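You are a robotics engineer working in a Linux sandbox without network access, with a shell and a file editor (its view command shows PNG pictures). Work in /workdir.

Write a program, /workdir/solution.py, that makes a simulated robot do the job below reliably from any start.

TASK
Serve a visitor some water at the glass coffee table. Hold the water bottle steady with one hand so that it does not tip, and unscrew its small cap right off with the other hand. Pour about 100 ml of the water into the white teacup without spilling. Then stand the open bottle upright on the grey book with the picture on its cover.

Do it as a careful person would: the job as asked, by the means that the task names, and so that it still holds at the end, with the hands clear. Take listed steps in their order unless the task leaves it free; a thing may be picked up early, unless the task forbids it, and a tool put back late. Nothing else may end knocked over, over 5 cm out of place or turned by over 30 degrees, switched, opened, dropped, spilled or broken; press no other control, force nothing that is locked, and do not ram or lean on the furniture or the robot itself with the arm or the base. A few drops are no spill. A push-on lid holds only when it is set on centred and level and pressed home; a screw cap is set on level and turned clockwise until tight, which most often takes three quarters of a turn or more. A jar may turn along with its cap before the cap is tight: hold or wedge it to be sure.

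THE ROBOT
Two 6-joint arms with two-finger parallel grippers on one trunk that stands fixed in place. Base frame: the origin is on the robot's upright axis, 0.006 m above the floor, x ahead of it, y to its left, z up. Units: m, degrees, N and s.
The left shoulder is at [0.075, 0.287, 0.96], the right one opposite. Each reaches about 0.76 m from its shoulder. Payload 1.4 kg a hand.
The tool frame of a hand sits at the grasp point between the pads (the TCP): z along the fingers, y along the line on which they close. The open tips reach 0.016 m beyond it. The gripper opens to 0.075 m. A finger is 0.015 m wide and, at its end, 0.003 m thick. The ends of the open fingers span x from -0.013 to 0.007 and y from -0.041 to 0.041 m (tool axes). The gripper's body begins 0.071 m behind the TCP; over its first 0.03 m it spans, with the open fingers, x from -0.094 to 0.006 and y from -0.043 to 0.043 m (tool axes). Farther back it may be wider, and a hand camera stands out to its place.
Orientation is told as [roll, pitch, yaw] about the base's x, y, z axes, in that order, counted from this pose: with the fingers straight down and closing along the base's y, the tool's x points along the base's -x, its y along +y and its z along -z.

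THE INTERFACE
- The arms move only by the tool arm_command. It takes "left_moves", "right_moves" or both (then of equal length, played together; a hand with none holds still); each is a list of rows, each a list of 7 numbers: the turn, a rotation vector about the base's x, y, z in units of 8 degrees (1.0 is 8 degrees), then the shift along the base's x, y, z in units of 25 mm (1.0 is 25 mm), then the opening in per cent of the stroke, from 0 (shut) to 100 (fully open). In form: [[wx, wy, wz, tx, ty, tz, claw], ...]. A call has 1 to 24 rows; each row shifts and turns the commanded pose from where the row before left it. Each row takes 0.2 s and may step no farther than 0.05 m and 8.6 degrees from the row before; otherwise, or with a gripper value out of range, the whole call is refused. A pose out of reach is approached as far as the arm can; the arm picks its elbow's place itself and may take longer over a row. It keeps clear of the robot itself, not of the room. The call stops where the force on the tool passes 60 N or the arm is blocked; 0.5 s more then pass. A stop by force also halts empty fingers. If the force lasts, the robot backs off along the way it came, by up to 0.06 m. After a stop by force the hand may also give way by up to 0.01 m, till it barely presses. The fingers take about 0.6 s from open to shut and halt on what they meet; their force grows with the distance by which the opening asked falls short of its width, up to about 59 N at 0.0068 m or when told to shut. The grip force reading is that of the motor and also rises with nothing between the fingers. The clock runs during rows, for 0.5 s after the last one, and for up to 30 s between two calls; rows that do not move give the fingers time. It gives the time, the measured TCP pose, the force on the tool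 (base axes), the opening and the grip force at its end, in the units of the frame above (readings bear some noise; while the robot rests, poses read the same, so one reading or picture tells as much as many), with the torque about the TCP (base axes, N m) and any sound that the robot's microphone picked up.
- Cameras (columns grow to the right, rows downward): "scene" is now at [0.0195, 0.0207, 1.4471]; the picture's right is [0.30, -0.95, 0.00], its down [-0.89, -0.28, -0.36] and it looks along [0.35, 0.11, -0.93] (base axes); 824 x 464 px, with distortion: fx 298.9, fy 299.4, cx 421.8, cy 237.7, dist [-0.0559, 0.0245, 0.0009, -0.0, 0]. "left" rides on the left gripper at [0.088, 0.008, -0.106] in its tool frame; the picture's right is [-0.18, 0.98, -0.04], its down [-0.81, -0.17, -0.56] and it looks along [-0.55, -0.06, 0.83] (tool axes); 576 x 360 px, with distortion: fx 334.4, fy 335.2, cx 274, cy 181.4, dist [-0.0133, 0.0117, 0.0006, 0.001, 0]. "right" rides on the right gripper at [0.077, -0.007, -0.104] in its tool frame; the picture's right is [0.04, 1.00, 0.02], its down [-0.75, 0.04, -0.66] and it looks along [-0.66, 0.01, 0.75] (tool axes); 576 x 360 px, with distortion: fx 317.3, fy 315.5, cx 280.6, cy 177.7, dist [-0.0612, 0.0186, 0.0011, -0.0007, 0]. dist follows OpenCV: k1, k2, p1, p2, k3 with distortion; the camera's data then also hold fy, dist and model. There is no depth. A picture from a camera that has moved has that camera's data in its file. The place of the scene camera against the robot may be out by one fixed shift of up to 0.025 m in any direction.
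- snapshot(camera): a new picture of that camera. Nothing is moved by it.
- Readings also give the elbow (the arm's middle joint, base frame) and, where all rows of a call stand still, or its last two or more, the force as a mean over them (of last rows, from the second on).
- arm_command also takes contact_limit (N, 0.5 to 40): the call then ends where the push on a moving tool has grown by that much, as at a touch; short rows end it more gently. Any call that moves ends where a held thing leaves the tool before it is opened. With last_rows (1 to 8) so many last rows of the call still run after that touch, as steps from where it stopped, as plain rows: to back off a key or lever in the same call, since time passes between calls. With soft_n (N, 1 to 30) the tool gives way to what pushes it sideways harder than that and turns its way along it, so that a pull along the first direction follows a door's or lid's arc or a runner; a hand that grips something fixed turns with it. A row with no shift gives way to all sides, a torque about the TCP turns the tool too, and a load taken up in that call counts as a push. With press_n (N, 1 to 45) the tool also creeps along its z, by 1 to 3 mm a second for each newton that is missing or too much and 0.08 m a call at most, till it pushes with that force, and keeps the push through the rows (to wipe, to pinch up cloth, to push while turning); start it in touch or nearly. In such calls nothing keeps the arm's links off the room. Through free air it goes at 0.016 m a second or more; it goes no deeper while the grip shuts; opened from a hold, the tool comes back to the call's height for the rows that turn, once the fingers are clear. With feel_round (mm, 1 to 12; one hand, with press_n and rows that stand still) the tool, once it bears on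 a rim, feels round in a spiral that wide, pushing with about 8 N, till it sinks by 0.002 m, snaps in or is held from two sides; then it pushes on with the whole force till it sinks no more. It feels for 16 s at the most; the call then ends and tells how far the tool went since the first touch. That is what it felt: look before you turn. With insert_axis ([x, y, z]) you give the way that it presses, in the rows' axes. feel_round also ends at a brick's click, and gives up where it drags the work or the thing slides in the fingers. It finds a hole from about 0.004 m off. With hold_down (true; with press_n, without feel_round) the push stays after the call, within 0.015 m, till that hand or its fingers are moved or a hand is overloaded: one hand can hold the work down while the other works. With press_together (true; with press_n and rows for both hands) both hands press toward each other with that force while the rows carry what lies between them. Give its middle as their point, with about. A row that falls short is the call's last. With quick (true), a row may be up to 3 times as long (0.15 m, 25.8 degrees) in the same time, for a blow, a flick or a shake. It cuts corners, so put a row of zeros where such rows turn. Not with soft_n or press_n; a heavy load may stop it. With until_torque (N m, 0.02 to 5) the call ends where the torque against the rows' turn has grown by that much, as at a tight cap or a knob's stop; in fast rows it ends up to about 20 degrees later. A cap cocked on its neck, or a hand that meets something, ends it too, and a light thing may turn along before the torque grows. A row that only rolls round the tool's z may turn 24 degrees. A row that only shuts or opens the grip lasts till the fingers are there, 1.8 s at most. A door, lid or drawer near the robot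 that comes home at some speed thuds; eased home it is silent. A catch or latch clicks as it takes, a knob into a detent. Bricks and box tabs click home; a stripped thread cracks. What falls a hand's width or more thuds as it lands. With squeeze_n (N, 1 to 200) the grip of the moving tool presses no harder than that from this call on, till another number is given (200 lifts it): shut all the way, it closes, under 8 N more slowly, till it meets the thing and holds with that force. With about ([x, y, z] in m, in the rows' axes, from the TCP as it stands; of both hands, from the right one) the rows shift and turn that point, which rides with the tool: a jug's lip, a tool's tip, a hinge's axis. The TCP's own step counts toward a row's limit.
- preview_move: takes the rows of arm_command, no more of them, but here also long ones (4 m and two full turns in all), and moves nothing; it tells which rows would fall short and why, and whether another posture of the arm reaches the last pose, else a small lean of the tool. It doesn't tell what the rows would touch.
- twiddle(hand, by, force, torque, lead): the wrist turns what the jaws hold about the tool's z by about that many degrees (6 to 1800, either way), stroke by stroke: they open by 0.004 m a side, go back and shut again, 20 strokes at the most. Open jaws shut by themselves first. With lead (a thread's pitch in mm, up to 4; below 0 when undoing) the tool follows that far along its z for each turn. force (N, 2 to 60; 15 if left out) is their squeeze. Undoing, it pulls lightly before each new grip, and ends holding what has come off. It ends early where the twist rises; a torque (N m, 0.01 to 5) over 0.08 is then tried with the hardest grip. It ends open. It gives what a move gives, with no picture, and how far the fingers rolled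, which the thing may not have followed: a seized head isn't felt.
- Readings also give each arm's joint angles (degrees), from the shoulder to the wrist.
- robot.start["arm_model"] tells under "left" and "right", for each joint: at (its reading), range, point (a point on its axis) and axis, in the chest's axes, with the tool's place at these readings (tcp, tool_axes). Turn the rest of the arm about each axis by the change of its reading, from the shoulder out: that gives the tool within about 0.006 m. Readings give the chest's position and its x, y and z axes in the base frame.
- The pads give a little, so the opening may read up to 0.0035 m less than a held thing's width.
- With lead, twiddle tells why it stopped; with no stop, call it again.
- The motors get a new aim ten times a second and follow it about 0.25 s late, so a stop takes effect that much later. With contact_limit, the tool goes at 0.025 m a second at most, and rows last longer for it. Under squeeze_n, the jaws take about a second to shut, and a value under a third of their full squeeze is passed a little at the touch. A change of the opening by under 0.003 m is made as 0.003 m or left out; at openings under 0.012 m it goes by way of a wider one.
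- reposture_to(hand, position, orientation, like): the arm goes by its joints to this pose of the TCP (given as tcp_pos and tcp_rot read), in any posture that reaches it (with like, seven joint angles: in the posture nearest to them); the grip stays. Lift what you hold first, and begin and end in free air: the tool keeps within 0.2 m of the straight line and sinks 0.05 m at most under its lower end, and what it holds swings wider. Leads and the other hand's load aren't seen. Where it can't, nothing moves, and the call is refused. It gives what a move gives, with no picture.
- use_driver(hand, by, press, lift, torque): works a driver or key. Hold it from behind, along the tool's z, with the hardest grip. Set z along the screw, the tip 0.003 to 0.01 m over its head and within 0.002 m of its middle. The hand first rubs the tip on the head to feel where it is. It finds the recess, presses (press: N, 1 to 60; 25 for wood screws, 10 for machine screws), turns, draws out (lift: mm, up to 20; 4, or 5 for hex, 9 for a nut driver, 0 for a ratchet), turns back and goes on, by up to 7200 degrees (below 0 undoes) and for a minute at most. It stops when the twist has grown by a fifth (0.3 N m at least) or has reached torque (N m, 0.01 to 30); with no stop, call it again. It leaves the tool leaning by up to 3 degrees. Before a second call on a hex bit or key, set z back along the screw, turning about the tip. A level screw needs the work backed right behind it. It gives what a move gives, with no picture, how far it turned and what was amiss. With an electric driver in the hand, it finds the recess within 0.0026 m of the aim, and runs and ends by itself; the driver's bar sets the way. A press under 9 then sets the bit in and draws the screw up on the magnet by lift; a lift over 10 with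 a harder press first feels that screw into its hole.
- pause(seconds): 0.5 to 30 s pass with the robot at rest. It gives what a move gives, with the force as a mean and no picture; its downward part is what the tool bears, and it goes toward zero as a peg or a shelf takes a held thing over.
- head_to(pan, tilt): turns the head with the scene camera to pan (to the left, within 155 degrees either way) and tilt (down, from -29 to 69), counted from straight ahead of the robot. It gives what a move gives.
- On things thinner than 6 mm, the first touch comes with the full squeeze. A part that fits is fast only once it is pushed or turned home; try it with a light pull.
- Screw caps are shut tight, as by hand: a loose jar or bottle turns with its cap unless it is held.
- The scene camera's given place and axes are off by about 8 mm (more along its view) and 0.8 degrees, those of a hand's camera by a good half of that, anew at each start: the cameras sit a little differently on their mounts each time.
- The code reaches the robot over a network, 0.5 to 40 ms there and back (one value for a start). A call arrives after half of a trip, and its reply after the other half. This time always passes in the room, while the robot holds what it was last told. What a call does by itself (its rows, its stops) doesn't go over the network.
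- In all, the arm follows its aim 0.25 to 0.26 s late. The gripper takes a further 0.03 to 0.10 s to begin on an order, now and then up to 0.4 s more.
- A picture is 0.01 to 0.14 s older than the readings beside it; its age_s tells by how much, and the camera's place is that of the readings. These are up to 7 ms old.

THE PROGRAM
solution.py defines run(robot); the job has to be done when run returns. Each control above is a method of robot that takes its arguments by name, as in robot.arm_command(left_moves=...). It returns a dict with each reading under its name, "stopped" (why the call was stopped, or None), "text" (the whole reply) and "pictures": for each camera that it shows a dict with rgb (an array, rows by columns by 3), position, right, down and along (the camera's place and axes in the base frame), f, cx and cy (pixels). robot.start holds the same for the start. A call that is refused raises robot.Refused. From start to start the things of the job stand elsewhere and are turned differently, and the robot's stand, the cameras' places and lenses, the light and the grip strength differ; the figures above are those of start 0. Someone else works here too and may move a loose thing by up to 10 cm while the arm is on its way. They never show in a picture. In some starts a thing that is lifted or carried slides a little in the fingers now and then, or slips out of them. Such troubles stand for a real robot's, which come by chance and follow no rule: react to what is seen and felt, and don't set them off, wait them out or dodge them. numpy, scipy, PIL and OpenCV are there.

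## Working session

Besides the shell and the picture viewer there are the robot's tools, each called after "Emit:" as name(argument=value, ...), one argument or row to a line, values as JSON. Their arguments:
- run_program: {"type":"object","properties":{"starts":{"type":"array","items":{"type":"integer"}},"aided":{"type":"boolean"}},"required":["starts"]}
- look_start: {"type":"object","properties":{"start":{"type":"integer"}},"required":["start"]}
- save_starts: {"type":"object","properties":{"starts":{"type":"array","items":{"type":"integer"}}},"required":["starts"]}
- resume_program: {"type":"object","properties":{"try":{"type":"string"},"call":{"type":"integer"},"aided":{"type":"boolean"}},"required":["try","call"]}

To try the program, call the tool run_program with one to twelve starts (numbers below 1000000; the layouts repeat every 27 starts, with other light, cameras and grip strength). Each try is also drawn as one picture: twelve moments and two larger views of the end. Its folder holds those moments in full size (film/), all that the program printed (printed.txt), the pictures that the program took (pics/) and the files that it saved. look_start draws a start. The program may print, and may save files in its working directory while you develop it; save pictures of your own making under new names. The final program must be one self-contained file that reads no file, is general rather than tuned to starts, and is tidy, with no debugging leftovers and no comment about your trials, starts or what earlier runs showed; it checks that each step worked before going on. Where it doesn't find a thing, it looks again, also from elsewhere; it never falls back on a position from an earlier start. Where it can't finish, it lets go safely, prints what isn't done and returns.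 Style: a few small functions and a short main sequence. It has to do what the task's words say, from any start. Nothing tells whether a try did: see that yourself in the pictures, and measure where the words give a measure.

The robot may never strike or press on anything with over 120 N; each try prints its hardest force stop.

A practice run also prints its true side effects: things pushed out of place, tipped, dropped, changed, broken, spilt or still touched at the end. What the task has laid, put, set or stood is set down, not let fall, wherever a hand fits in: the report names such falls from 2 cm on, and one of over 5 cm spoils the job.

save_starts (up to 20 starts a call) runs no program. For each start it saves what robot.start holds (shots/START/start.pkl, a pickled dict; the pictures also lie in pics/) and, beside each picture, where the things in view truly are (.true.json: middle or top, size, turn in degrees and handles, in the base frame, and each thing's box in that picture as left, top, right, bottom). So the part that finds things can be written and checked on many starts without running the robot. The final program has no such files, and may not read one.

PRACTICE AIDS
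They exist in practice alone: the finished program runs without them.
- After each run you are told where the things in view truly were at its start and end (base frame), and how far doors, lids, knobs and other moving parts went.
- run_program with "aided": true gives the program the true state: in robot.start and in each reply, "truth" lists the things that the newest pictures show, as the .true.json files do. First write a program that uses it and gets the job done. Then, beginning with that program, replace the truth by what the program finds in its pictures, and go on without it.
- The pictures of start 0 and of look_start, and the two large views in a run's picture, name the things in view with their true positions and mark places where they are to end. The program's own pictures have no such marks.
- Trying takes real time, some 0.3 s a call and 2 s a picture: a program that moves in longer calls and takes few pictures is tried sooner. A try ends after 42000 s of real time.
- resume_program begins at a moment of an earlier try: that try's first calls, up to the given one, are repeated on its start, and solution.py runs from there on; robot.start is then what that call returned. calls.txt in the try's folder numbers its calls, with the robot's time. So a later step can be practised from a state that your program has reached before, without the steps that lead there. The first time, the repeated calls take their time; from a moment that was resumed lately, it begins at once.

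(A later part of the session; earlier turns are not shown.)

```bash
cd /workdir && cat dev/mot.py dev/cam.py lib.py mont.py tab.py
```

```text
import cv2, pickle, time
np.set_printoptions(precision=4, suppress=True, linewidth=160)
DOWN = np.diag([-1.0, 1, -1])
class Bot:
    def __init__(s, robot):
        s.r = robot; s.last = robot.start; s.n = 0
        s.cmd = {h: s.pose(h) for h in SIDE}
        s.claw = {h: 100.0 for h in SIDE}
    def pose(s, h):
        return np.array(s.last[h + "_tcp_pos"]), Ro.from_euler("xyz", s.last[h + "_tcp_rot"], degrees=True).as_matrix() @ DOWN
    def q(s, h):
        return np.delete(np.array(s.last[h + "_joint angles"]), 2)
    def play(s, h, poses, **kw):
        rows = []; p0, R_ = s.cmd[h]
        for p, R in poses:
            rows.append([*map(float, Ro.from_matrix(R @ R_.T).as_rotvec(degrees=True) / 8), *map(float, (p - p0) / 0.025), s.claw[h]]); p0, R_ = p, R
        for i in range(0, len(rows), 24):
            s.last = s.r.arm_command(**{h + "_moves": rows[i:i + 24]}, **kw)
            if s.last["stopped"]:
                print("STOP", s.last["stopped"]); s.cmd[h] = s.pose(h); return s.last
        s.cmd[h] = (p0, R_)
        return s.last
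    def line(s, h, p, R=None, step=0.02, turn=6, **kw):
        p0, R_ = s.cmd[h]; p = np.array(p, float); R = R_ if R is None else R
        w = Ro.from_matrix(R @ R_.T).as_rotvec()
        n = int(max(1, np.ceil(np.linalg.norm(p - p0) / step), np.ceil(np.degrees(np.linalg.norm(w)) / turn)))
        return s.play(h, [(p0 + (p - p0) * k / n, Ro.from_rotvec(w * k / n).as_matrix() @ R_) for k in range(1, n + 1)], **kw)
    def swing(s, h, p, R, **kw):
        q0, q1 = ik(h, *s.cmd[h]), ik(h, np.array(p, float), R)
        assert margin(q1) > 0, q1
        n = 1
        while True:
            ps = [fk(h, q0 + (q1 - q0) * k / n)[:2] for k in range(n + 1)]
            if all(np.linalg.norm(a[0] - b[0]) < 0.035 and Ro.from_matrix(a[1] @ b[1].T).magnitude() < 0.13 for a, b in zip(ps, ps[1:])): break
            n += 1
        return s.play(h, ps[1:], **kw)
    def grip(s, h, claw, n=3, **kw):
        s.claw[h] = claw
        return s.play(h, [s.cmd[h]] * n, **kw)
    def snap(s, cam, tag=""):
        r = s.r.snapshot(camera=cam); s.n += 1
        pickle.dump((r, s.last), open(f"s{s.n:03d}_{cam}_{tag}.pkl", "wb"))
        return r["pictures"][cam]
    def rep(s, h, tag=""):
        p, R = s.pose(h); pc, Rc = s.cmd[h]
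        print(tag, h, "t", s.last["clock"], "p", p, "err", (p - pc) * 1000, Ro.from_matrix(R @ Rc.T).as_rotvec(degrees=True).round(1), "F", s.last[h + "_contact_force"], s.last[h + "_torque"], "gap", s.last[h + "_finger_gap"], s.last[h + "_grasp_force"], "q", s.q(h))
    def settle(s, h, p, R, n=3, tag=""):
        qt = ik(h, np.array(p, float), R)
        for i in range(n):
            qc = ik(h, *s.cmd[h]); e = qt - s.q(h)
            if tag: print("   settle", tag, "cmd-meas", (qc - s.q(h)).round(1), "err", e.round(1), ((s.pose(h)[0] - p) * 1000).round(1))
            if np.linalg.norm(s.pose(h)[0] - p) < 0.0012 and abs(e).max() < 0.8: break
            s.line(h, *fk(h, qc + e)[:2])
def truth(r, name):
    return next((t for t in r.get("truth", []) if t["name"] == name), None)
def extra(r):
    return [l for l in r["text"].split("\n") if not l.startswith(("left_", "right_", "chest", "head", "clock"))]
KP = np.array([80, 80, 80, 10, 10, 10.0])
def sagged(h, p, R, W):
    q = ik(h, p, R)
    J = np.array([(fk(h, q + np.eye(6)[i] * 0.01)[0][2] - p[2]) / np.radians(0.01) for i in range(6)])
    return fk(h, q + np.degrees(J * W / KP))[:2]
def watch_pose(C, az, el, dist, off=18):
    """camera at azimuth az from the target"""
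    R = toolR(az + 180, el + off)
    cam = np.array(C) + dist * (rot("z", az) @ rot("y", -el))[:, 0]
    return cam - R @ [0.081, 0, -0.104], R
def watch_pose(C, az, el, dist, off=27, h="right"):
    cam = np.array(C) + dist * (rot("z", az) @ rot("y", -el))[:, 0]
    o = []
    for roll in range(-180, 180, 10):
        R = rot("z", az + 180) @ rot("y", el) @ rot("x", roll) @ toolR(0, off)
        p = cam - R @ [0.081, 0, -0.104]
        o.append((float(margin(ik(h, p, R))), roll, p, R))
    m = max(o, key=lambda t: t[0])
    return m[2], m[3]
def axes(c):
    u, _, vt = np.linalg.svd(np.array([c["right"], c["down"], c["along"]], float).T)
    return u @ vt
def Kmat(c):
    return np.array([[c["f"], 0, c["cx"]], [0, c["fy"], c["cy"]], [0, 0, 1.0]])
def project(c, P):
    v = (np.asarray(P, float) - c["position"]) @ axes(c)
    x, y = v[..., 0] / v[..., 2], v[..., 1] / v[..., 2]
    k1, k2, p1, p2, k3 = c["dist"]; r = x * x + y * y; g = 1 + r * (k1 + r * (k2 + r * k3))
    return np.stack([c["cx"] + c["f"] * (x * g + 2 * p1 * x * y + p2 * (r + 2 * x * x)), c["cy"] + c["fy"] * (y * g + p1 * (r + 2 * y * y) + 2 * p2 * x * y)], -1)
def rays(c, uv):
    uv = np.asarray(uv, float)
    n = cv2.undistortPointsIter(uv.reshape(-1, 1, 2), Kmat(c), np.array(c["dist"], float), None, None, (3, 30, 1e-6)).reshape(-1, 2)
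    d = np.c_[n, np.ones(len(n))] @ axes(c).T
    return (d / np.linalg.norm(d, axis=1, keepdims=True)).reshape(uv.shape[:-1] + (3,))
def ring(c, r, n=48, R=np.eye(3)):
    a = np.linspace(0, 2 * np.pi, n, endpoint=False)
    return np.asarray(c) + r * np.c_[np.cos(a), np.sin(a), 0 * a] @ R.T
import json,glob,sys,os
for f in ['kin','mot','cam']: exec(open(f'/workdir/dev/{f}.py').read())
def load(png):
    c=json.load(open(png[:-4]+'.json'));c={k:(np.array(v) if isinstance(v,list) else v) for k,v in c.items()};c['rgb']=cv2.imread(png)[:,:,::-1].copy();return c
def draw(im,c,P,sc,col=(0,255,0)):
    for u in project(c,P):
        if np.all(np.abs(u)<5000): cv2.circle(im,tuple(((u+.5)*sc-.5).round().astype(int)),1,col,-1)
def big(c,sc): return cv2.resize(c['rgb'][:,:,::-1],None,fx=sc,fy=sc,interpolation=cv2.INTER_CUBIC)
def grid(ims,cols):
    H=max(i.shape[0] for i in ims);W=max(i.shape[1] for i in ims)
    M=np.zeros(((len(ims)+cols-1)//cols*H,cols*W,3),np.uint8)
    for k,i in enumerate(ims): M[k//cols*H:k//cols*H+i.shape[0],k%cols*W:k%cols*W+i.shape[1]]=i
    return M
import sys,cv2,numpy as np
# mont.py out cols scale flip files...
out,cols,sc,flip=sys.argv[1],int(sys.argv[2]),float(sys.argv[3]),int(sys.argv[4])
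ims=[]
for f in sys.argv[5:]:
    im=cv2.imread(f)
    if flip and 'scene' not in f: im=im[::-1,::-1]
    im=cv2.resize(im,None,fx=sc,fy=sc,interpolation=cv2.INTER_CUBIC if sc>1 else cv2.INTER_AREA)
    cv2.putText(im,f.split('/')[-3][-12:]+' '+f.split('/')[-1][:-4] if f.count('/')>1 else f,(4,14),0,0.45,(0,255,255),1)
    ims.append(im)
H=max(i.shape[0] for i in ims);W=max(i.shape[1] for i in ims)
rows=(len(ims)+cols-1)//cols
M=np.zeros((rows*H,cols*W,3),np.uint8)
for k,i in enumerate(ims): M[k//cols*H:k//cols*H+i.shape[0],k%cols*W:k%cols*W+i.shape[1]]=i
cv2.imwrite(out,M)
import json,pickle,numpy as np
for s in range(40):
    T={}
    for c in ['left','right','scene']:
        for t in json.load(open(f'shots/{s}/pics/000_{c}.true.json'))['things']:
            T[t['name']]=t
    d=pickle.load(open(f'shots/{s}/start.pkl','rb'))
    def g(n,*ks):
        if n not in T: return 'NONE'
        return ' '.join(str(T[n].get(k)) for k in ks)
    print(s,'B',g('water bottle','centre','size'),'lid',g('lid','size','foot_top_z'),'C',g('teacup','centre','size','yaw'))
    print('    G',g('grey design book','centre','size','yaw'),'K',g('black photo book','centre','yaw'),'T',g('glass coffee table','centre','yaw','foot_top_z'),[n for n in T if n not in ['water bottle','lid','teacup','grey design book','black photo book','glass coffee table','grey design book cover','black photo book cover']])
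    print('    ',d['left_tcp_pos'],d['right_tcp_pos'],d['head pan, tilt'],d['chest position'])
```

```bash
cd /workdir && cat dev/e2.py dev/e4.py dev/e5.py dev/e6.py dev/e8.py; ls runs runs/009* runs/009*/pics
```

```text
def run(robot):
    b = Bot(robot)
    robot.head_to(pan=0, tilt=65)
    t = truth(robot.start, "water bottle"); T = t["foot_top_z"][0]
    B = np.array([*t["centre"][:2], T + 0.105])
    R = toolR(-80, 20); f = np.array([R[0,2], R[1,2], 0]); f /= np.linalg.norm(f)
    def st(tag):
        r = robot.snapshot(camera="scene"); print(tag, truth(r, "water bottle"), truth(r, "lid"), extra(b.last)); return r
    b.swing("left", B - 0.07 * f + [0, 0, 0.1], R); b.rep("left")
    b.line("left", B - 0.07 * f+ [0, 0, 0.03]); b.settle("left", B - 0.07 * f+ [0, 0, 0.03], R)
    b.snap("left")
    b.line("left", B, step=0.01); b.settle("left", B, R); b.rep("left")
    b.snap("left"); st("pre")
    b.grip("left", 0, 6, squeeze_n=35); b.rep("left"); st("gripped")
    b.snap("left")
    b.line("left", B + [0, 0, 0.05], step=0.01); b.rep("left"); st("lifted")
    W = np.array([0.40, -0.04, T + 0.105]); R = toolR(-95, 20)
    b.line("left", W + [0, 0, 0.05], R, step=0.01, turn=3); b.settle("left", W + [0, 0, 0.05], R); b.rep("left"); r = st("moved")
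    b.snap("left")
    L = np.array(truth(r, "lid")["centre"])
    Rr = toolR(40, 90)
    b.swing("right", L + [0, 0, 0.08], Rr); b.settle("right", L + [0, 0, 0.08], Rr); b.snap("right"); b.snap("left")
    b.line("right", L + [0, 0, 0.035]); b.settle("right", L + [0, 0, 0.035], Rr); b.snap("right"); b.snap("left")
    b.line("right", L + [0, 0, 0.007]); b.settle("right", L + [0, 0, 0.007], Rr); b.snap("right"); b.snap("left"); b.rep("right"); st("at cap")
    for i in range(3):
        b.last = robot.twiddle(hand="right", by=-360, force=30, torque=2.0, lead=-3); print(extra(b.last), b.last["stopped"]); b.rep("right"); b.rep("left")
        r = robot.snapshot(camera="right"); print(truth(r, "water bottle"), truth(r, "lid")); b.snap("left")
        if b.last["right_finger_gap"] < 0.034: break
def run(robot):
    b = Bot(robot)
    robot.head_to(pan=0, tilt=65)
    t = truth(robot.start, "water bottle"); T = t["foot_top_z"][0]
    B = np.array([*t["centre"][:2], T + 0.095])
    R = toolR(-70, 20); f = np.array([R[0,2], R[1,2], 0]); f /= np.linalg.norm(f)
    B -= 0.003 * R[:, 1]
    def st(tag):
        r = b.last; g = lambda n: {k: v for k, v in (truth(r, n) or {}).items() if k not in ("name", "size")}; print(tag, g("water bottle"), g("lid"), extra(b.last)); return r
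    b.swing("left", B - 0.07 * f + [0, 0, 0.1], R); b.rep("left")
    b.line("left", B - 0.07 * f+ [0, 0, 0.03]); b.settle("left", B - 0.07 * f+ [0, 0, 0.03], R)
    b.line("left", B, step=0.01); b.settle("left", B, R); b.rep("left")
    b.grip("left", 0, 6, squeeze_n=45); b.rep("left"); st("gripped")
    b.line("left", B + [0, 0, 0.05], step=0.01); b.rep("left"); st("lifted")
    W = np.array([0.41, -0.03, T + 0.095]); R = toolR(-85, 20)
    b.line("left", W + [0, 0, 0.05], R, step=0.01, turn=3); b.settle("left", W + [0, 0, 0.01], R); b.rep("left"); r = st("moved")
    b.line("left", W - [0,0,0.003], R, step=0.004); b.rep("left"); r = st("down")
    L = np.array(truth(r, "lid")["centre"])
    Rr = toolR(-65, 90)
    b.swing("right", L + [0, 0, 0.08], Rr); b.claw["right"] = 65; b.settle("right", L + [0, 0, 0.08], Rr); b.snap("right"); st("above")
    for i in range(9):
        L = np.array(truth(b.last, "lid")["centre"]); P = L + [0, 0, 0.008]
        b.line("right", P, Rr, step=0.01); b.settle("right", P, Rr); b.snap("right"); st("at cap")
        b.grip("right", 0, 3, squeeze_n=40); b.rep("right"); st("gripped")
        p0, R_ = b.cmd["right"]
        for a in ([8,16,24,32,45,90] if i == 0 else [90]):
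            b.line("right", p0 + [0, 0, 0.001], rot("z", a) @ R_); b.rep("right"); st("turned")
        b.line("right", p0 + [0, 0, 0.02]); b.rep("right"); st("pulled")
        if truth(b.last, "lid")["centre"][2] - truth(b.last, "water bottle")["centre"][2] > 0.115: break
        b.line("right", p0); b.grip("right", 65, 2)
        b.line("right", p0, R_)
    b.line("right", p0 + [0, 0, 0.06]); b.rep("right"); b.snap("right"); st("off")
T = 0.404
def pour_pose(C,az,spin,tilt,g=0.095,pitch=20,h=0.09):
    Rb=rot('z',az)@rot('y',tilt)
    lip=np.array([C[0],C[1],T+h])-0.015*rot('z',az)[:,0]
    p=lip-Rb@[0.011,0,0.213-g]
    return p,Rb@toolR(spin,pitch)
def run(robot):
    robot.start.update(robot.pause(seconds=0.5))
    b = Bot(robot); b.claw = {"left": 0, "right": 0}
    def st(tag):
        r = b.last; g = lambda n: {k: v for k, v in (truth(r, n) or {}).items() if k not in ("name", "size")}; print(tag, g("water bottle"), [e for e in extra(b.last) if "allow" not in e]); return r
    b.cmd["right"] = (b.cmd["right"][0] + [0.0024, 0.0036, 0.0076], b.cmd["right"][1])
    b.cmd["left"] = (np.array([0.41, -0.03, T + 0.092]), toolR(-85, 20))
    b.line("right", [0.44, -0.2, 0.68]); b.line("right", [0.44, -0.2, T + 0.06], toolR(15, 75)); b.rep("right")
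    b.line("right", [0.44, -0.2, T + 0.01], step=0.005); b.rep("right"); st("capdown"); print(truth(b.last, "lid")); b.snap("right")
    b.grip("right", 70); b.line("right", [0.44, -0.2, T + 0.2]); print(truth(b.last, "lid"))
    R = toolR(-85, 20); W = np.array([0.41, -0.03, T + 0.18])
    b.line("left", W, step=0.01)
    C = (0.425, 0.176); az = 0
    P = np.array([0.42, 0.2, 0.68]); RW = rot("z", -15) @ rot("y", 25) @ toolR(0, 20)
    def weigh():
        b.swing("left", P, RW); q0 = ik("left", P, RW)
        for sg in (1, -1, 1, -1):
            b.line("left", *fk("left", q0 + sg * np.array([0, 3, 3, 3, 0, 0]))[:2], step=0.02)
            b.line("left", P, RW, step=0.01)
            b.last = robot.pause(seconds=2)
            print("weigh", sg, (ik("left", *b.pose("left")) - q0).round(2), ((b.pose("left")[0] - P) * 1000).round(1), b.last["left_contact_force"], b.last["left_torque"])
    weigh()
    b.swing("right", [0.44, -0.02, 0.56], toolR(85, 80)); b.rep("right")
    p, R = pour_pose(C, az, 0, 50, h=0.2); b.line("left", p, R, step=0.015, turn=3); st("pre")
    for tilt in [55, 60, 64, 68, 70, 72, 74, 76, 78, 80, 82]:
        p, R = pour_pose(C, az, 0, tilt, h=0.09 + max(0, 70 - tilt) * 0.004 + 0.02 * (tilt < 76))
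        qc = ik("left", *b.cmd["left"]) + ik("left", p, R) - b.q("left")
        b.line("left", *fk("left", qc)[:2], step=0.008, turn=1.0); st(f"tilt {tilt}"); b.snap("right")
        b.last = robot.pause(seconds=3); b.rep("left"); st("   ")
    b.snap("right"); b.snap("left"); b.snap("scene")
    p, R = pour_pose(C, az, 0, 50, h=0.2); b.line("left", p, R, step=0.015, turn=3); st("post")
    b.snap("right"); b.snap("left"); b.snap("scene")
    weigh()
    b.swing("left", [0.45, 0.45, 0.68], rot("z", 20) @ toolR(0, 45))
    b.snap("right"); b.snap("scene")
    b.swing("right", [0.40, 0.08, 0.60], toolR(60, 65)); b.snap("right")
T = 0.404
def pour_pose(C,az,spin,tilt,g=0.095,pitch=20):
    h = max(0.085, 0.213 * np.cos(np.radians(tilt - 5)) + 0.021 + 0.005)
    Rb=rot('z',az)@rot('y',tilt)
    lip=np.array([C[0],C[1],T+h])-0.015*rot('z',az)[:,0]
    p=lip-Rb@[0.011,0,0.213-g]
    return p,Rb@toolR(spin,pitch)
def run(robot):
    robot.start.update(robot.pause(seconds=0.5))
    b = Bot(robot); b.claw = {"left": 0, "right": 0}
    def st(tag):
        r = b.last; g = lambda n: {k: v for k, v in (truth(r, n) or {}).items() if k not in ("name", "size")}; print(tag, r["clock"], g("water bottle"), [e for e in extra(b.last) if "allow" not in e]); return r
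    b.cmd["right"] = (b.cmd["right"][0] + [0.0024, 0.0036, 0.0076], b.cmd["right"][1])
    b.cmd["left"] = (np.array([0.41, -0.03, T + 0.092]), toolR(-85, 20))
    b.line("right", [0.44, -0.2, 0.68]); b.line("right", [0.44, -0.2, T + 0.06], toolR(15, 75))
    b.line("right", [0.44, -0.2, T + 0.01], step=0.005)
    b.grip("right", 100); b.line("right", [0.44, -0.2, T + 0.2])
    R = toolR(-85, 20); W = np.array([0.41, -0.03, T + 0.18])
    b.line("left", *sagged("left", W, R, 4.2), step=0.01); st("lift"); b.rep("left")
    C = (0.425, 0.176); az = 0
    P = np.array([0.55, 0.3, 0.68]); RW = toolR(0, 35)
    def weigh():
        b.swing("left", P, RW); q0 = ik("left", P, RW); D = []; F = []
        for sg in (1, -1) * 4:
            b.line("left", *fk("left", q0 + sg * np.array([0, 0, 0, 3, 0, 0]))[:2], step=0.02)
            b.line("left", P, RW, step=0.002)
            b.last = robot.pause(seconds=1); D.append((ik("left", *b.pose("left")) - q0)[3]); F.append(b.last["left_contact_force"][2])
        print("weigh", np.round(D, 2), np.mean(D), np.mean(F))
    weigh()
    b.swing("right", *watch_pose([*C, T + 0.06], -90, 50, 0.32)); b.rep("right"); b.snap("right", "empty")
    p, R = pour_pose(C, az, 0, 50); b.line("left", *sagged("left", p, R, 4.2), step=0.015, turn=3); st("pre")
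    for tilt in [60, 70, 75, 77, 79, 81, 82, 83, 84, 85, 86, 87, 88, 89, 90][:NSTEP]:
        p, R = pour_pose(C, az, 0, tilt)
        b.line("left", *sagged("left", p, R, 4.2), step=0.008, turn=1.0)
        b.last = robot.pause(seconds=4); st(f"tilt {tilt}"); print("    ", ((b.pose("left")[0] - p) * 1000).round(1), Ro.from_matrix(b.pose("left")[1] @ R.T).as_rotvec(degrees=True).round(1), b.last["left_finger_gap"]); b.snap("right", f"t{tilt}")
    for tilt in (80, 70, 60, 50):
        p, R = pour_pose(C, az, 0, tilt); b.line("left", *sagged("left", p, R, 4.2), step=0.015, turn=5)
    b.snap("right", "after")
    weigh()
    b.swing("left", [0.5, 0.5, 0.68], toolR(20, 45))
    for el, d in ((70, 0.2), (50, 0.2)):
        b.swing("right", *watch_pose([*C, T + 0.06], -110, el, d)); b.snap("right", "close")
    b.swing("right", *watch_pose([*C, T + 0.05], -100, 5, 0.2)); b.snap("right", "side")
    b.swing("left", [0.3, 0.45, 0.66], toolR(30, 130)); b.last = robot.pause(seconds=25); st("dump")
    weigh()
import json
def run(robot):
    b = Bot(robot)
    for h in SIDE:
        b.swing(h, *fk(h, [-80, 5, 100, 10, 90, 0])[:2]); print(extra(b.last))
        b.snap(h, "park")
    T={}
    for pan in (-10, 35, -55):
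        robot.head_to(pan=pan, tilt=68)
        r=robot.snapshot(camera="scene")
        for t in r["truth"]: T[t["name"]]=t
    for h,q in (("right",[-60,45,100,65,90,0]),("right",[0,45,90,65,90,0]),("left",[25,45,90,65,90,0])):
        b.swing(h,*fk(h,q)[:2]); print(extra(b.last)); r=robot.snapshot(camera=h)
        for t in r["truth"]: T[t["name"]]=t
    json.dump(T,open("truth.json","w"))
runs:
003_start2
004_start16
005_start16
006_start24
007_start24
008_start16
009_start16
010_start16
011_start16
012_start24
013_start0
013_start1
013_start10
013_start17
013_start2
013_start3
013_start4
013_start5
013_start6
013_start7
013_start8
013_start9

runs/009_start16:
calls.txt
film
film.png
pics
printed.txt
s001_right_.pkl
s002_right_.pkl
s003_right_.pkl
s004_right_.pkl
s005_right_.pkl
s006_right_.pkl
s007_right_.pkl
s008_right_.pkl
s009_right_.pkl
s010_right_.pkl
s011_right_.pkl
s012_right_.pkl
s013_right_.pkl
s014_left_.pkl
s015_scene_.pkl
s016_right_.pkl
s017_left_.pkl
s018_scene_.pkl
s019_right_.pkl
s020_scene_.pkl
s021_right_.pkl
solution.py

runs/009_start16/pics:
083_right.json
083_right.png
108_right.json
108_right.png
112_right.json
112_right.png
115_right.json
115_right.png
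119_right.json
119_right.png
122_right.json
122_right.png
126_right.json
126_right.png
129_right.json
129_right.png
133_right.json
133_right.png
136_right.json
136_right.png
140_right.json
140_right.png
143_right.json
143_right.png
146_right.json
146_right.png
147_left.json
147_left.png
148_scene.json
148_scene.png
150_right.json
150_right.png
151_left.json
151_left.png
152_scene.json
152_scene.png
169_right.json
169_right.png
170_scene.json
170_scene.png
172_right.json
172_right.png
```

View /workdir/start0/pics/000_scene.png

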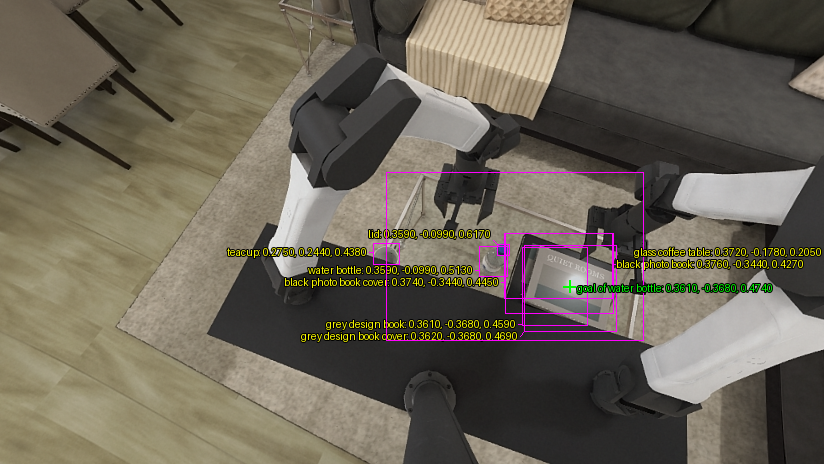

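```bash
cd /workdir && ls runs/013_start0/pics/*.png && python mont.py v/a.png 3 0.8 0 runs/013_start0/pics/*.png && python mont.py v/b.png 3 1 0 runs/009_start16/pics/{108,133,140,146,150,169,172}_right.png && python tab.py | grep -v '^     \[' | head -54 | cut -c1-200
```

```text
runs/013_start0/pics/000_left.png
runs/013_start0/pics/000_right.png
runs/013_start0/pics/000_scene.png
runs/013_start0/pics/004_left.png
runs/013_start0/pics/007_right.png
runs/013_start0/pics/009_scene.png
runs/013_start0/pics/011_scene.png
runs/013_start0/pics/013_scene.png
runs/013_start0/pics/015_right.png
runs/013_start0/pics/018_right.png
runs/013_start0/pics/022_left.png
0 B [0.359, -0.099, 0.513] [0.064, 0.064, 0.213] lid [0.032, 0.032, 0.013] [0.61, 0.623] C [0.275, 0.244, 0.438] [0.112, 0.086, 0.062] -9.0
    G [0.361, -0.368, 0.459] [0.265, 0.205, 0.024] -94.0 K [0.376, -0.344, 0.427] 86.0 T [0.372, -0.178, 0.205] -94.0 [0.004, 0.407] []
1 B [0.441, 0.131, 0.511] [0.064, 0.064, 0.213] lid [0.032, 0.032, 0.013] [0.608, 0.621] C [0.47, 0.307, 0.435] [0.112, 0.086, 0.062] 80.0
    G [0.522, -0.213, 0.458] [0.274, 0.212, 0.025] 159.0 K NONE T NONE []
2 B [0.286, -0.32, 0.512] [0.064, 0.064, 0.213] lid [0.032, 0.032, 0.013] [0.609, 0.622] C [0.353, 0.0, 0.437] [0.112, 0.086, 0.062] 111.0
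    G NONE K NONE T [0.194, -0.408, 0.204] -136.0 [0.003, 0.406] []
3 B [0.595, 0.195, 0.524] [0.064, 0.064, 0.213] lid [0.032, 0.032, 0.013] [0.621, 0.634] C [0.483, 0.408, 0.449] [0.112, 0.086, 0.062] 130.0
    G [0.612, -0.087, 0.468] [0.255, 0.197, 0.023] 30.0 K NONE T NONE []
4 B [0.589, 0.15, 0.51] [0.064, 0.064, 0.213] lid [0.032, 0.032, 0.013] [0.607, 0.62] C [0.369, 0.141, 0.435] [0.112, 0.086, 0.062] 52.0
    G [0.5, -0.33, 0.455] [0.263, 0.203, 0.024] -161.0 K NONE T NONE []
5 B [0.456, -0.027, 0.516] [0.064, 0.064, 0.213] lid [0.032, 0.032, 0.013] [0.613, 0.626] C [0.385, 0.266, 0.44] [0.112, 0.086, 0.062] -25.0
    G [0.37, -0.315, 0.46] [0.26, 0.201, 0.024] 84.0 K [0.379, -0.306, 0.429] 85.0 T [0.38, -0.132, 0.208] -96.0 [0.006, 0.409] []
6 B [0.592, 0.211, 0.51] [0.064, 0.064, 0.213] lid [0.032, 0.032, 0.013] [0.607, 0.62] C [0.356, 0.413, 0.434] [0.112, 0.086, 0.062] 108.0
    G [0.591, -0.026, 0.459] [0.285, 0.22, 0.026] 105.0 K NONE T NONE []
7 B [0.558, -0.009, 0.524] [0.064, 0.064, 0.213] lid [0.032, 0.032, 0.013] [0.621, 0.634] C [0.445, 0.088, 0.449] [0.112, 0.086, 0.062] -95.0
    G [0.6, -0.313, 0.467] [0.249, 0.192, 0.023] 3.0 K [0.584, -0.329, 0.436] 179.0 T [0.571, -0.18, 0.216] -93.0 [0.015, 0.418] []
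8 B [0.425, -0.175, 0.524] [0.064, 0.064, 0.213] lid [0.032, 0.032, 0.013] [0.621, 0.634] C [0.478, 0.071, 0.448] [0.112, 0.086, 0.062] -23.0
    G [0.586, -0.479, 0.467] [0.252, 0.195, 0.023] 168.0 K NONE T [0.549, -0.299, 0.216] -92.0 [0.014, 0.417] []
9 B [0.331, -0.068, 0.513] [0.064, 0.064, 0.213] lid [0.032, 0.032, 0.013] [0.61, 0.623] C [0.403, 0.06, 0.438] [0.112, 0.086, 0.062] 172.0
    G [0.547, -0.454, 0.457] [0.255, 0.197, 0.023] -102.0 K [0.556, -0.442, 0.426] 74.0 T [0.533, -0.245, 0.205] -87.0 [0.004, 0.407] []
10 B [0.523, 0.134, 0.518] [0.064, 0.064, 0.213] lid [0.032, 0.032, 0.013] [0.615, 0.628] C [0.388, 0.196, 0.443] [0.112, 0.086, 0.062] 32.0
    G [0.474, -0.328, 0.464] [0.268, 0.207, 0.024] -81.0 K NONE T NONE []
11 B [0.504, 0.102, 0.51] [0.064, 0.064, 0.213] lid [0.032, 0.032, 0.013] [0.607, 0.62] C [0.448, 0.375, 0.435] [0.112, 0.086, 0.062] 60.0
    G [0.545, -0.194, 0.456] [0.267, 0.206, 0.024] 75.0 K [0.551, -0.184, 0.424] -106.0 T NONE []
12 B [0.551, 0.058, 0.522] [0.064, 0.064, 0.213] lid [0.032, 0.032, 0.013] [0.619, 0.632] C [0.531, 0.326, 0.447] [0.112, 0.086, 0.062] -125.0
    G [0.565, -0.228, 0.467] [0.261, 0.202, 0.024] -145.0 K NONE T NONE []
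13 B [0.421, 0.181, 0.515] [0.064, 0.064, 0.213] lid [0.032, 0.032, 0.013] [0.612, 0.625] C [0.507, 0.339, 0.44] [0.112, 0.086, 0.062] -35.0
    G [0.594, -0.131, 0.461] [0.263, 0.204, 0.024] 90.0 K NONE T NONE []
14 B [0.5, -0.263, 0.514] [0.064, 0.064, 0.213] lid [0.032, 0.032, 0.013] [0.611, 0.624] C [0.353, -0.072, 0.439] [0.112, 0.086, 0.062] -87.0
    G [0.511, -0.51, 0.462] [0.274, 0.212, 0.025] -163.0 K [0.503, -0.511, 0.428] 10.0 T NONE []
15 B [0.577, -0.043, 0.517] [0.064, 0.064, 0.213] lid [0.032, 0.032, 0.013] [0.614, 0.627] C [0.525, 0.261, 0.442] [0.112, 0.086, 0.062] 76.0
    G [0.694, -0.282, 0.465] [0.274, 0.212, 0.025] -37.0 K NONE T NONE []
16 B [0.488, -0.051, 0.51] [0.064, 0.064, 0.213] lid [0.032, 0.032, 0.013] [0.607, 0.62] C [0.418, 0.175, 0.435] [0.112, 0.086, 0.062] 170.0
    G [0.648, -0.377, 0.458] [0.276, 0.214, 0.025] -33.0 K NONE T NONE []
17 B [0.492, -0.127, 0.522] [0.064, 0.064, 0.213] lid [0.032, 0.032, 0.013] [0.619, 0.632] C [0.561, -0.246, 0.447] [0.112, 0.086, 0.062] 170.0
    G [0.364, 0.173, 0.466] [0.255, 0.197, 0.023] 96.0 K [0.355, 0.182, 0.435] -83.0 T [0.397, 0.003, 0.214] 96.0 [0.013, 0.416] []
18 B [0.517, -0.121, 0.518] [0.064, 0.064, 0.213] lid [0.032, 0.032, 0.013] [0.615, 0.628] C [0.547, 0.101, 0.442] [0.112, 0.086, 0.062] 23.0
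    G [0.55, -0.404, 0.468] [0.287, 0.222, 0.026] -23.0 K [0.573, -0.407, 0.433] 158.0 T [0.587, -0.23, 0.21] -93.0 [0.008, 0.411] []
19 B [0.417, -0.033, 0.517] [0.064, 0.064, 0.213] lid [0.032, 0.032, 0.013] [0.614, 0.627] C [0.472, 0.219, 0.442] [0.112, 0.086, 0.062] 67.0
    G [0.535, -0.252, 0.466] [0.281, 0.218, 0.025] 134.0 K [0.529, -0.248, 0.432] -58.0 T [0.488, -0.103, 0.209] -83.0 [0.008, 0.411] []
20 B [0.502, 0.05, 0.512] [0.064, 0.064, 0.213] lid [0.032, 0.032, 0.013] [0.609, 0.622] C [0.401, 0.187, 0.436] [0.112, 0.086, 0.062] -126.0
    G [0.515, -0.276, 0.455] [0.255, 0.197, 0.023] -152.0 K [0.535, -0.274, 0.425] 31.0 T [0.515, -0.075, 0.204] -89.0 [0.002, 0.405] []
21 B [0.598, 0.086, 0.513] [0.064, 0.064, 0.213] lid [0.032, 0.032, 0.013] [0.61, 0.623] C [0.462, 0.198, 0.438] [0.112, 0.086, 0.062] -105.0
    G [0.598, -0.298, 0.459] [0.267, 0.206, 0.024] 104.0 K NONE T NONE []
22 B [0.516, -0.039, 0.515] [0.064, 0.064, 0.213] lid [0.032, 0.032, 0.013] [0.612, 0.625] C [0.261, 0.044, 0.439] [0.112, 0.086, 0.062] -128.0
    G [0.452, -0.324, 0.457] [0.249, 0.193, 0.023] 105.0 K [0.436, -0.342, 0.427] -75.0 T [0.447, -0.184, 0.207] -96.0 [0.005, 0.408] []
23 B [0.461, -0.185, 0.511] [0.064, 0.064, 0.213] lid [0.032, 0.032, 0.013] [0.608, 0.621] C [0.405, 0.029, 0.436] [0.112, 0.086, 0.062] 22.0
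    G [0.511, -0.515, 0.459] [0.275, 0.212, 0.025] -153.0 K NONE T NONE []
24 B [0.597, -0.136, 0.515] [0.064, 0.064, 0.213] lid [0.032, 0.032, 0.013] [0.612, 0.625] C [0.626, 0.117, 0.44] [0.112, 0.086, 0.062] -49.0
    G [0.654, -0.378, 0.463] [0.277, 0.214, 0.025] -95.0 K [0.635, -0.392, 0.43] -95.0 T NONE []
25 B [0.39, -0.248, 0.523] [0.064, 0.064, 0.213] lid [0.032, 0.032, 0.013] [0.62, 0.633] C [0.367, -0.084, 0.448] [0.112, 0.086, 0.062] -27.0
    G [0.503, -0.529, 0.468] [0.259, 0.2, 0.023] 44.0 K [0.497, -0.54, 0.436] 53.0 T NONE []
26 B [0.532, 0.028, 0.522] [0.064, 0.064, 0.213] lid [0.032, 0.032, 0.013] [0.619, 0.632] C [0.599, 0.167, 0.446] [0.112, 0.086, 0.062] -94.0
    G [0.568, -0.328, 0.468] [0.268, 0.207, 0.024] 128.0 K [0.567, -0.32, 0.435] -58.0 T [0.587, -0.163, 0.214] -94.0 [0.012, 0.415] []
```

View /workdir/v/a.png

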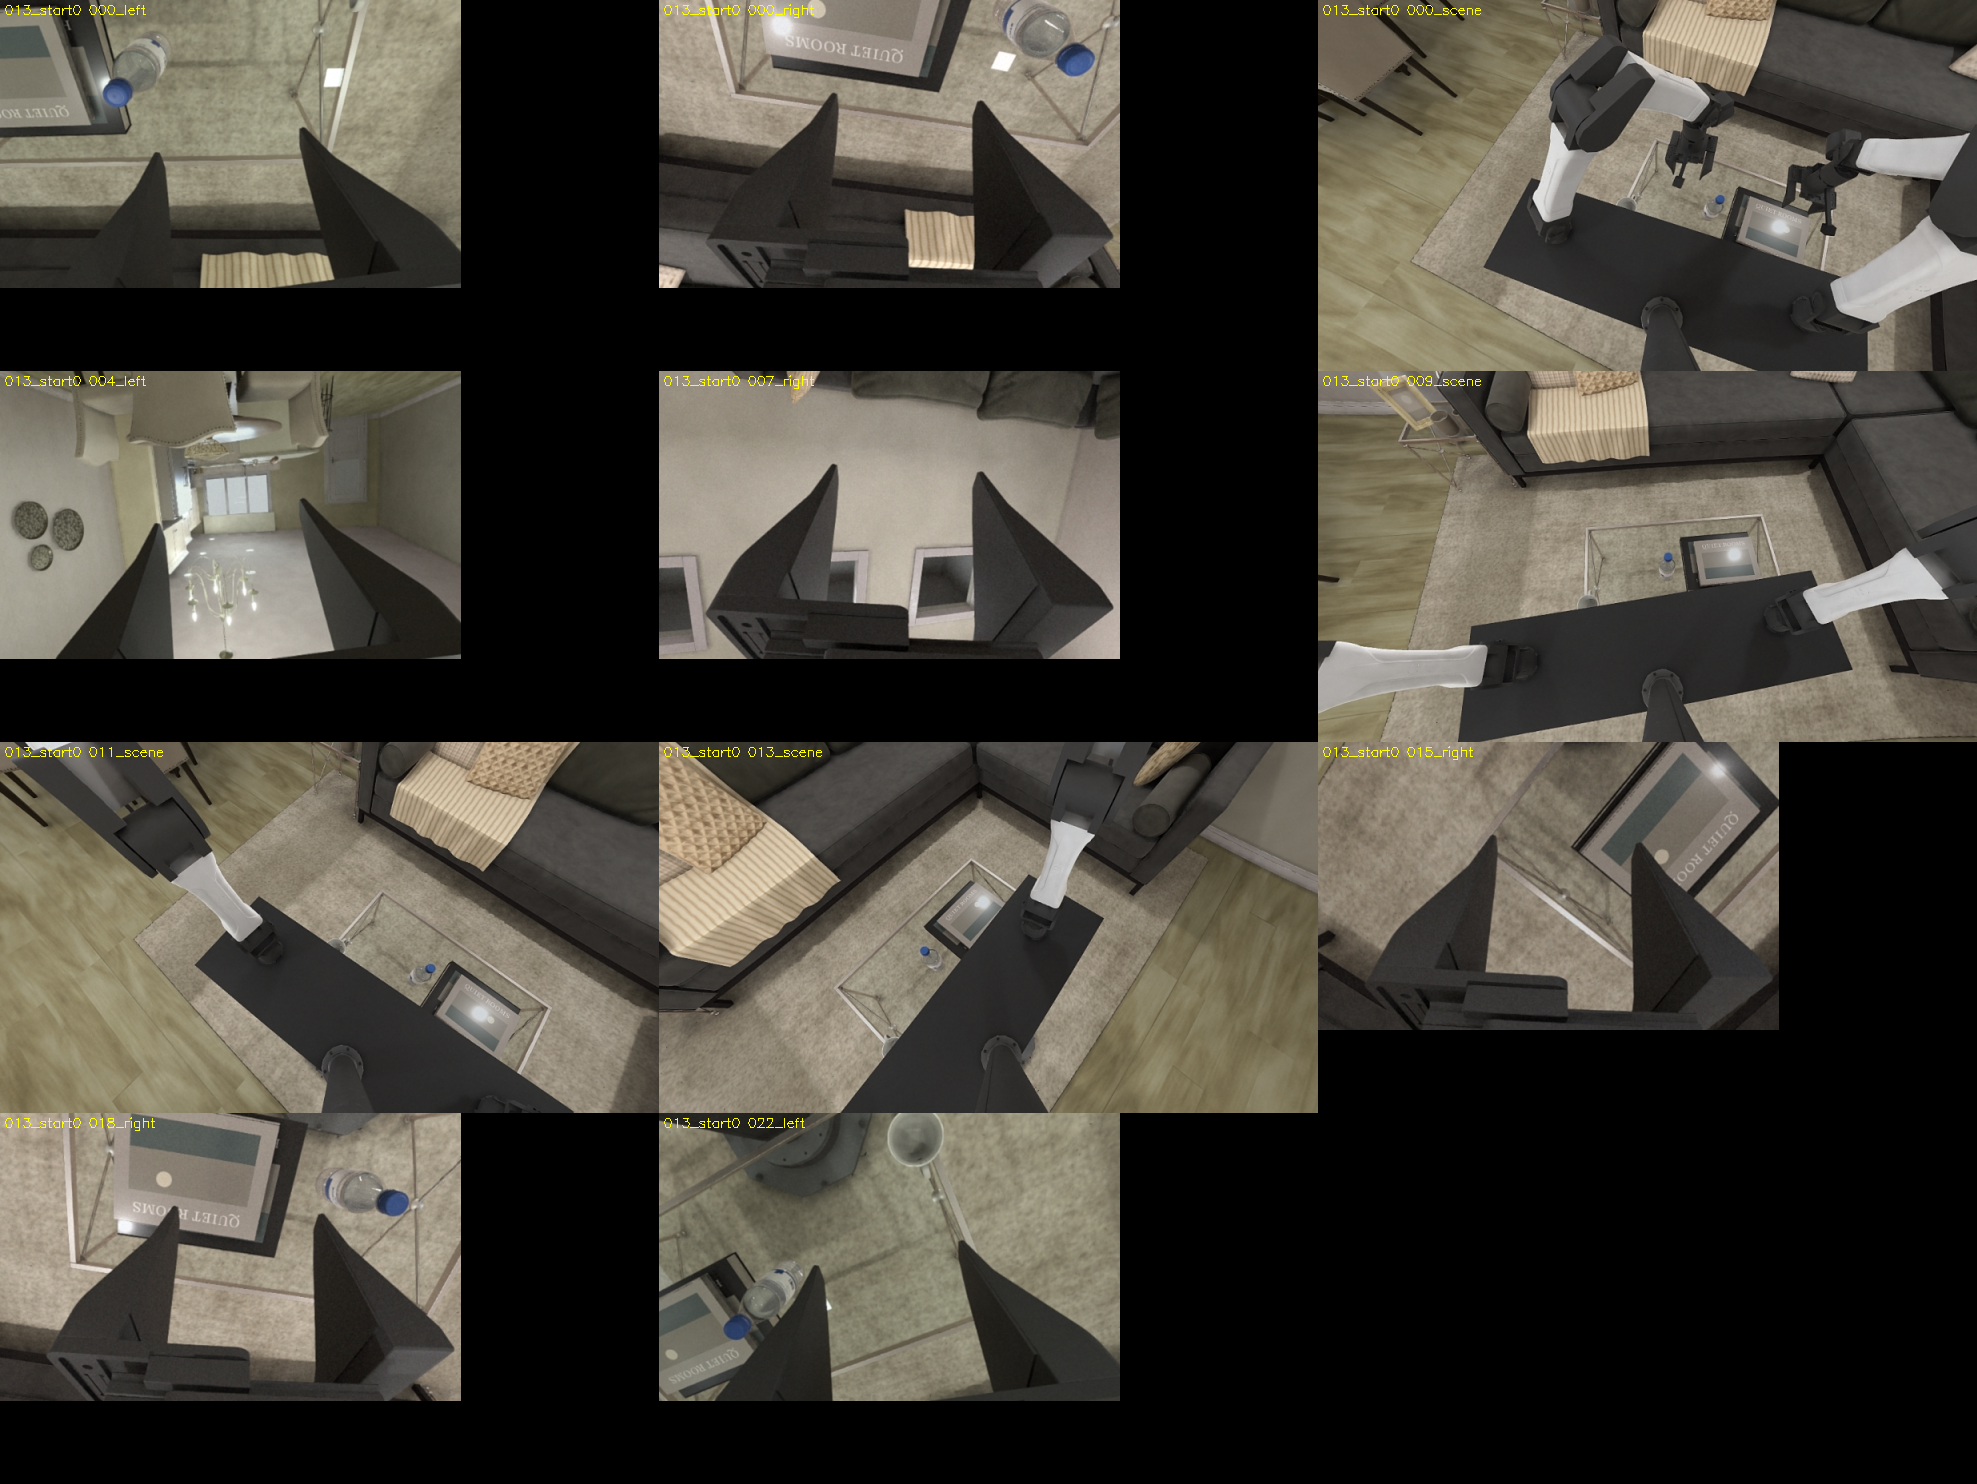

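View /workdir/v/b.png

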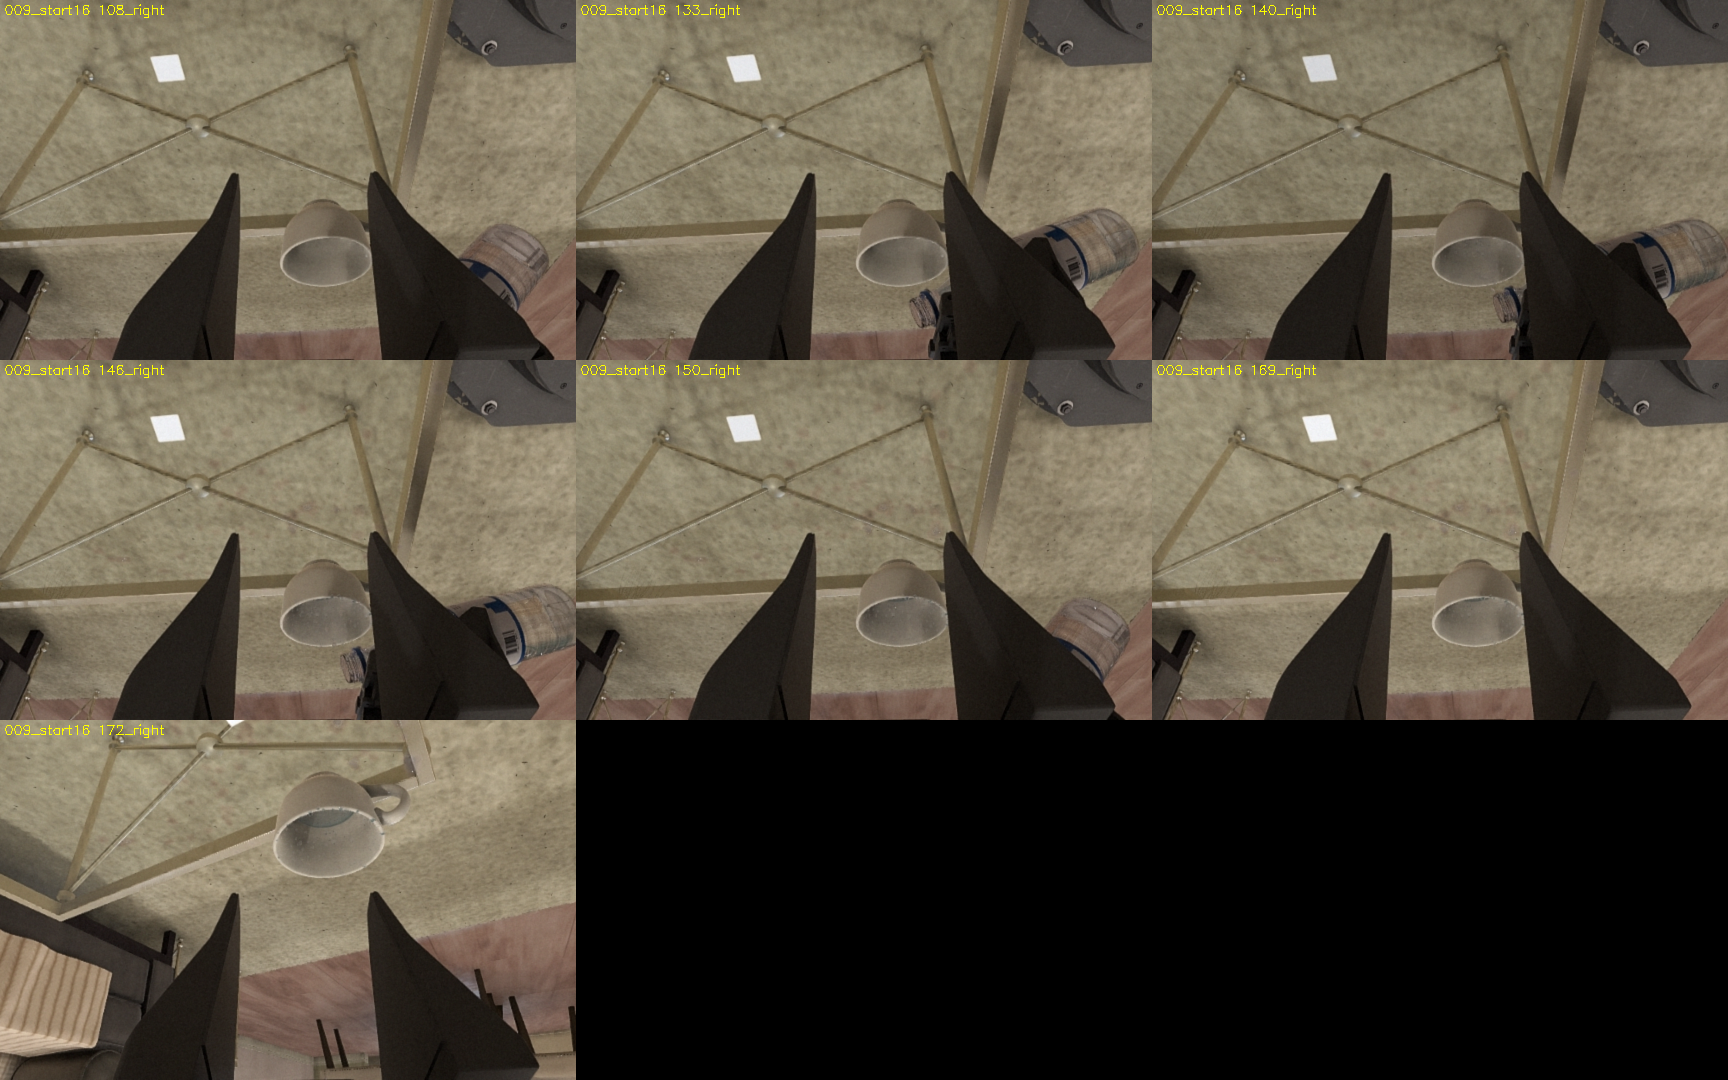

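```bash
cd /workdir && ls runs/004_start16/pics/*.png runs/005_start16/pics/*.png runs/008_start16/pics/*.png | grep -v 000_ | tr '\n' ' '; python mont.py v/a.png 3 1 1 $(ls runs/004_start16/pics/*left.png | grep -v 000_ | head -5) $(ls runs/005_start16/pics/*right.png | grep -v 000_ | head -3) $(ls runs/008_start16/pics/*right.png | tail -1)
```

```text
runs/004_start16/pics/003_left.png runs/004_start16/pics/004_left.png runs/004_start16/pics/005_scene.png runs/004_start16/pics/006_right.png runs/004_start16/pics/008_left.png runs/004_start16/pics/009_scene.png runs/004_start16/pics/010_right.png runs/004_start16/pics/016_left.png runs/004_start16/pics/017_scene.png runs/004_start16/pics/018_right.png runs/004_start16/pics/020_left.png runs/004_start16/pics/021_scene.png runs/004_start16/pics/022_right.png runs/005_start16/pics/007_left.png runs/005_start16/pics/010_left.png runs/005_start16/pics/011_scene.png runs/005_start16/pics/013_scene.png runs/005_start16/pics/014_left.png runs/005_start16/pics/016_scene.png runs/005_start16/pics/020_scene.png runs/005_start16/pics/021_left.png runs/005_start16/pics/026_right.png runs/005_start16/pics/027_left.png runs/005_start16/pics/033_right.png runs/005_start16/pics/034_left.png runs/005_start16/pics/040_right.png runs/005_start16/pics/041_left.png runs/005_start16/pics/042_scene.png runs/005_start16/pics/045_right.png runs/005_start16/pics/046_left.png runs/005_start16/pics/048_right.png runs/005_start16/pics/049_left.png runs/008_start16/pics/022_right.png runs/008_start16/pics/028_right.png runs/008_start16/pics/045_right.png runs/008_start16/pics/058_right.png runs/008_start16/pics/070_right.png runs/008_start16/pics/076_right.png 
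```

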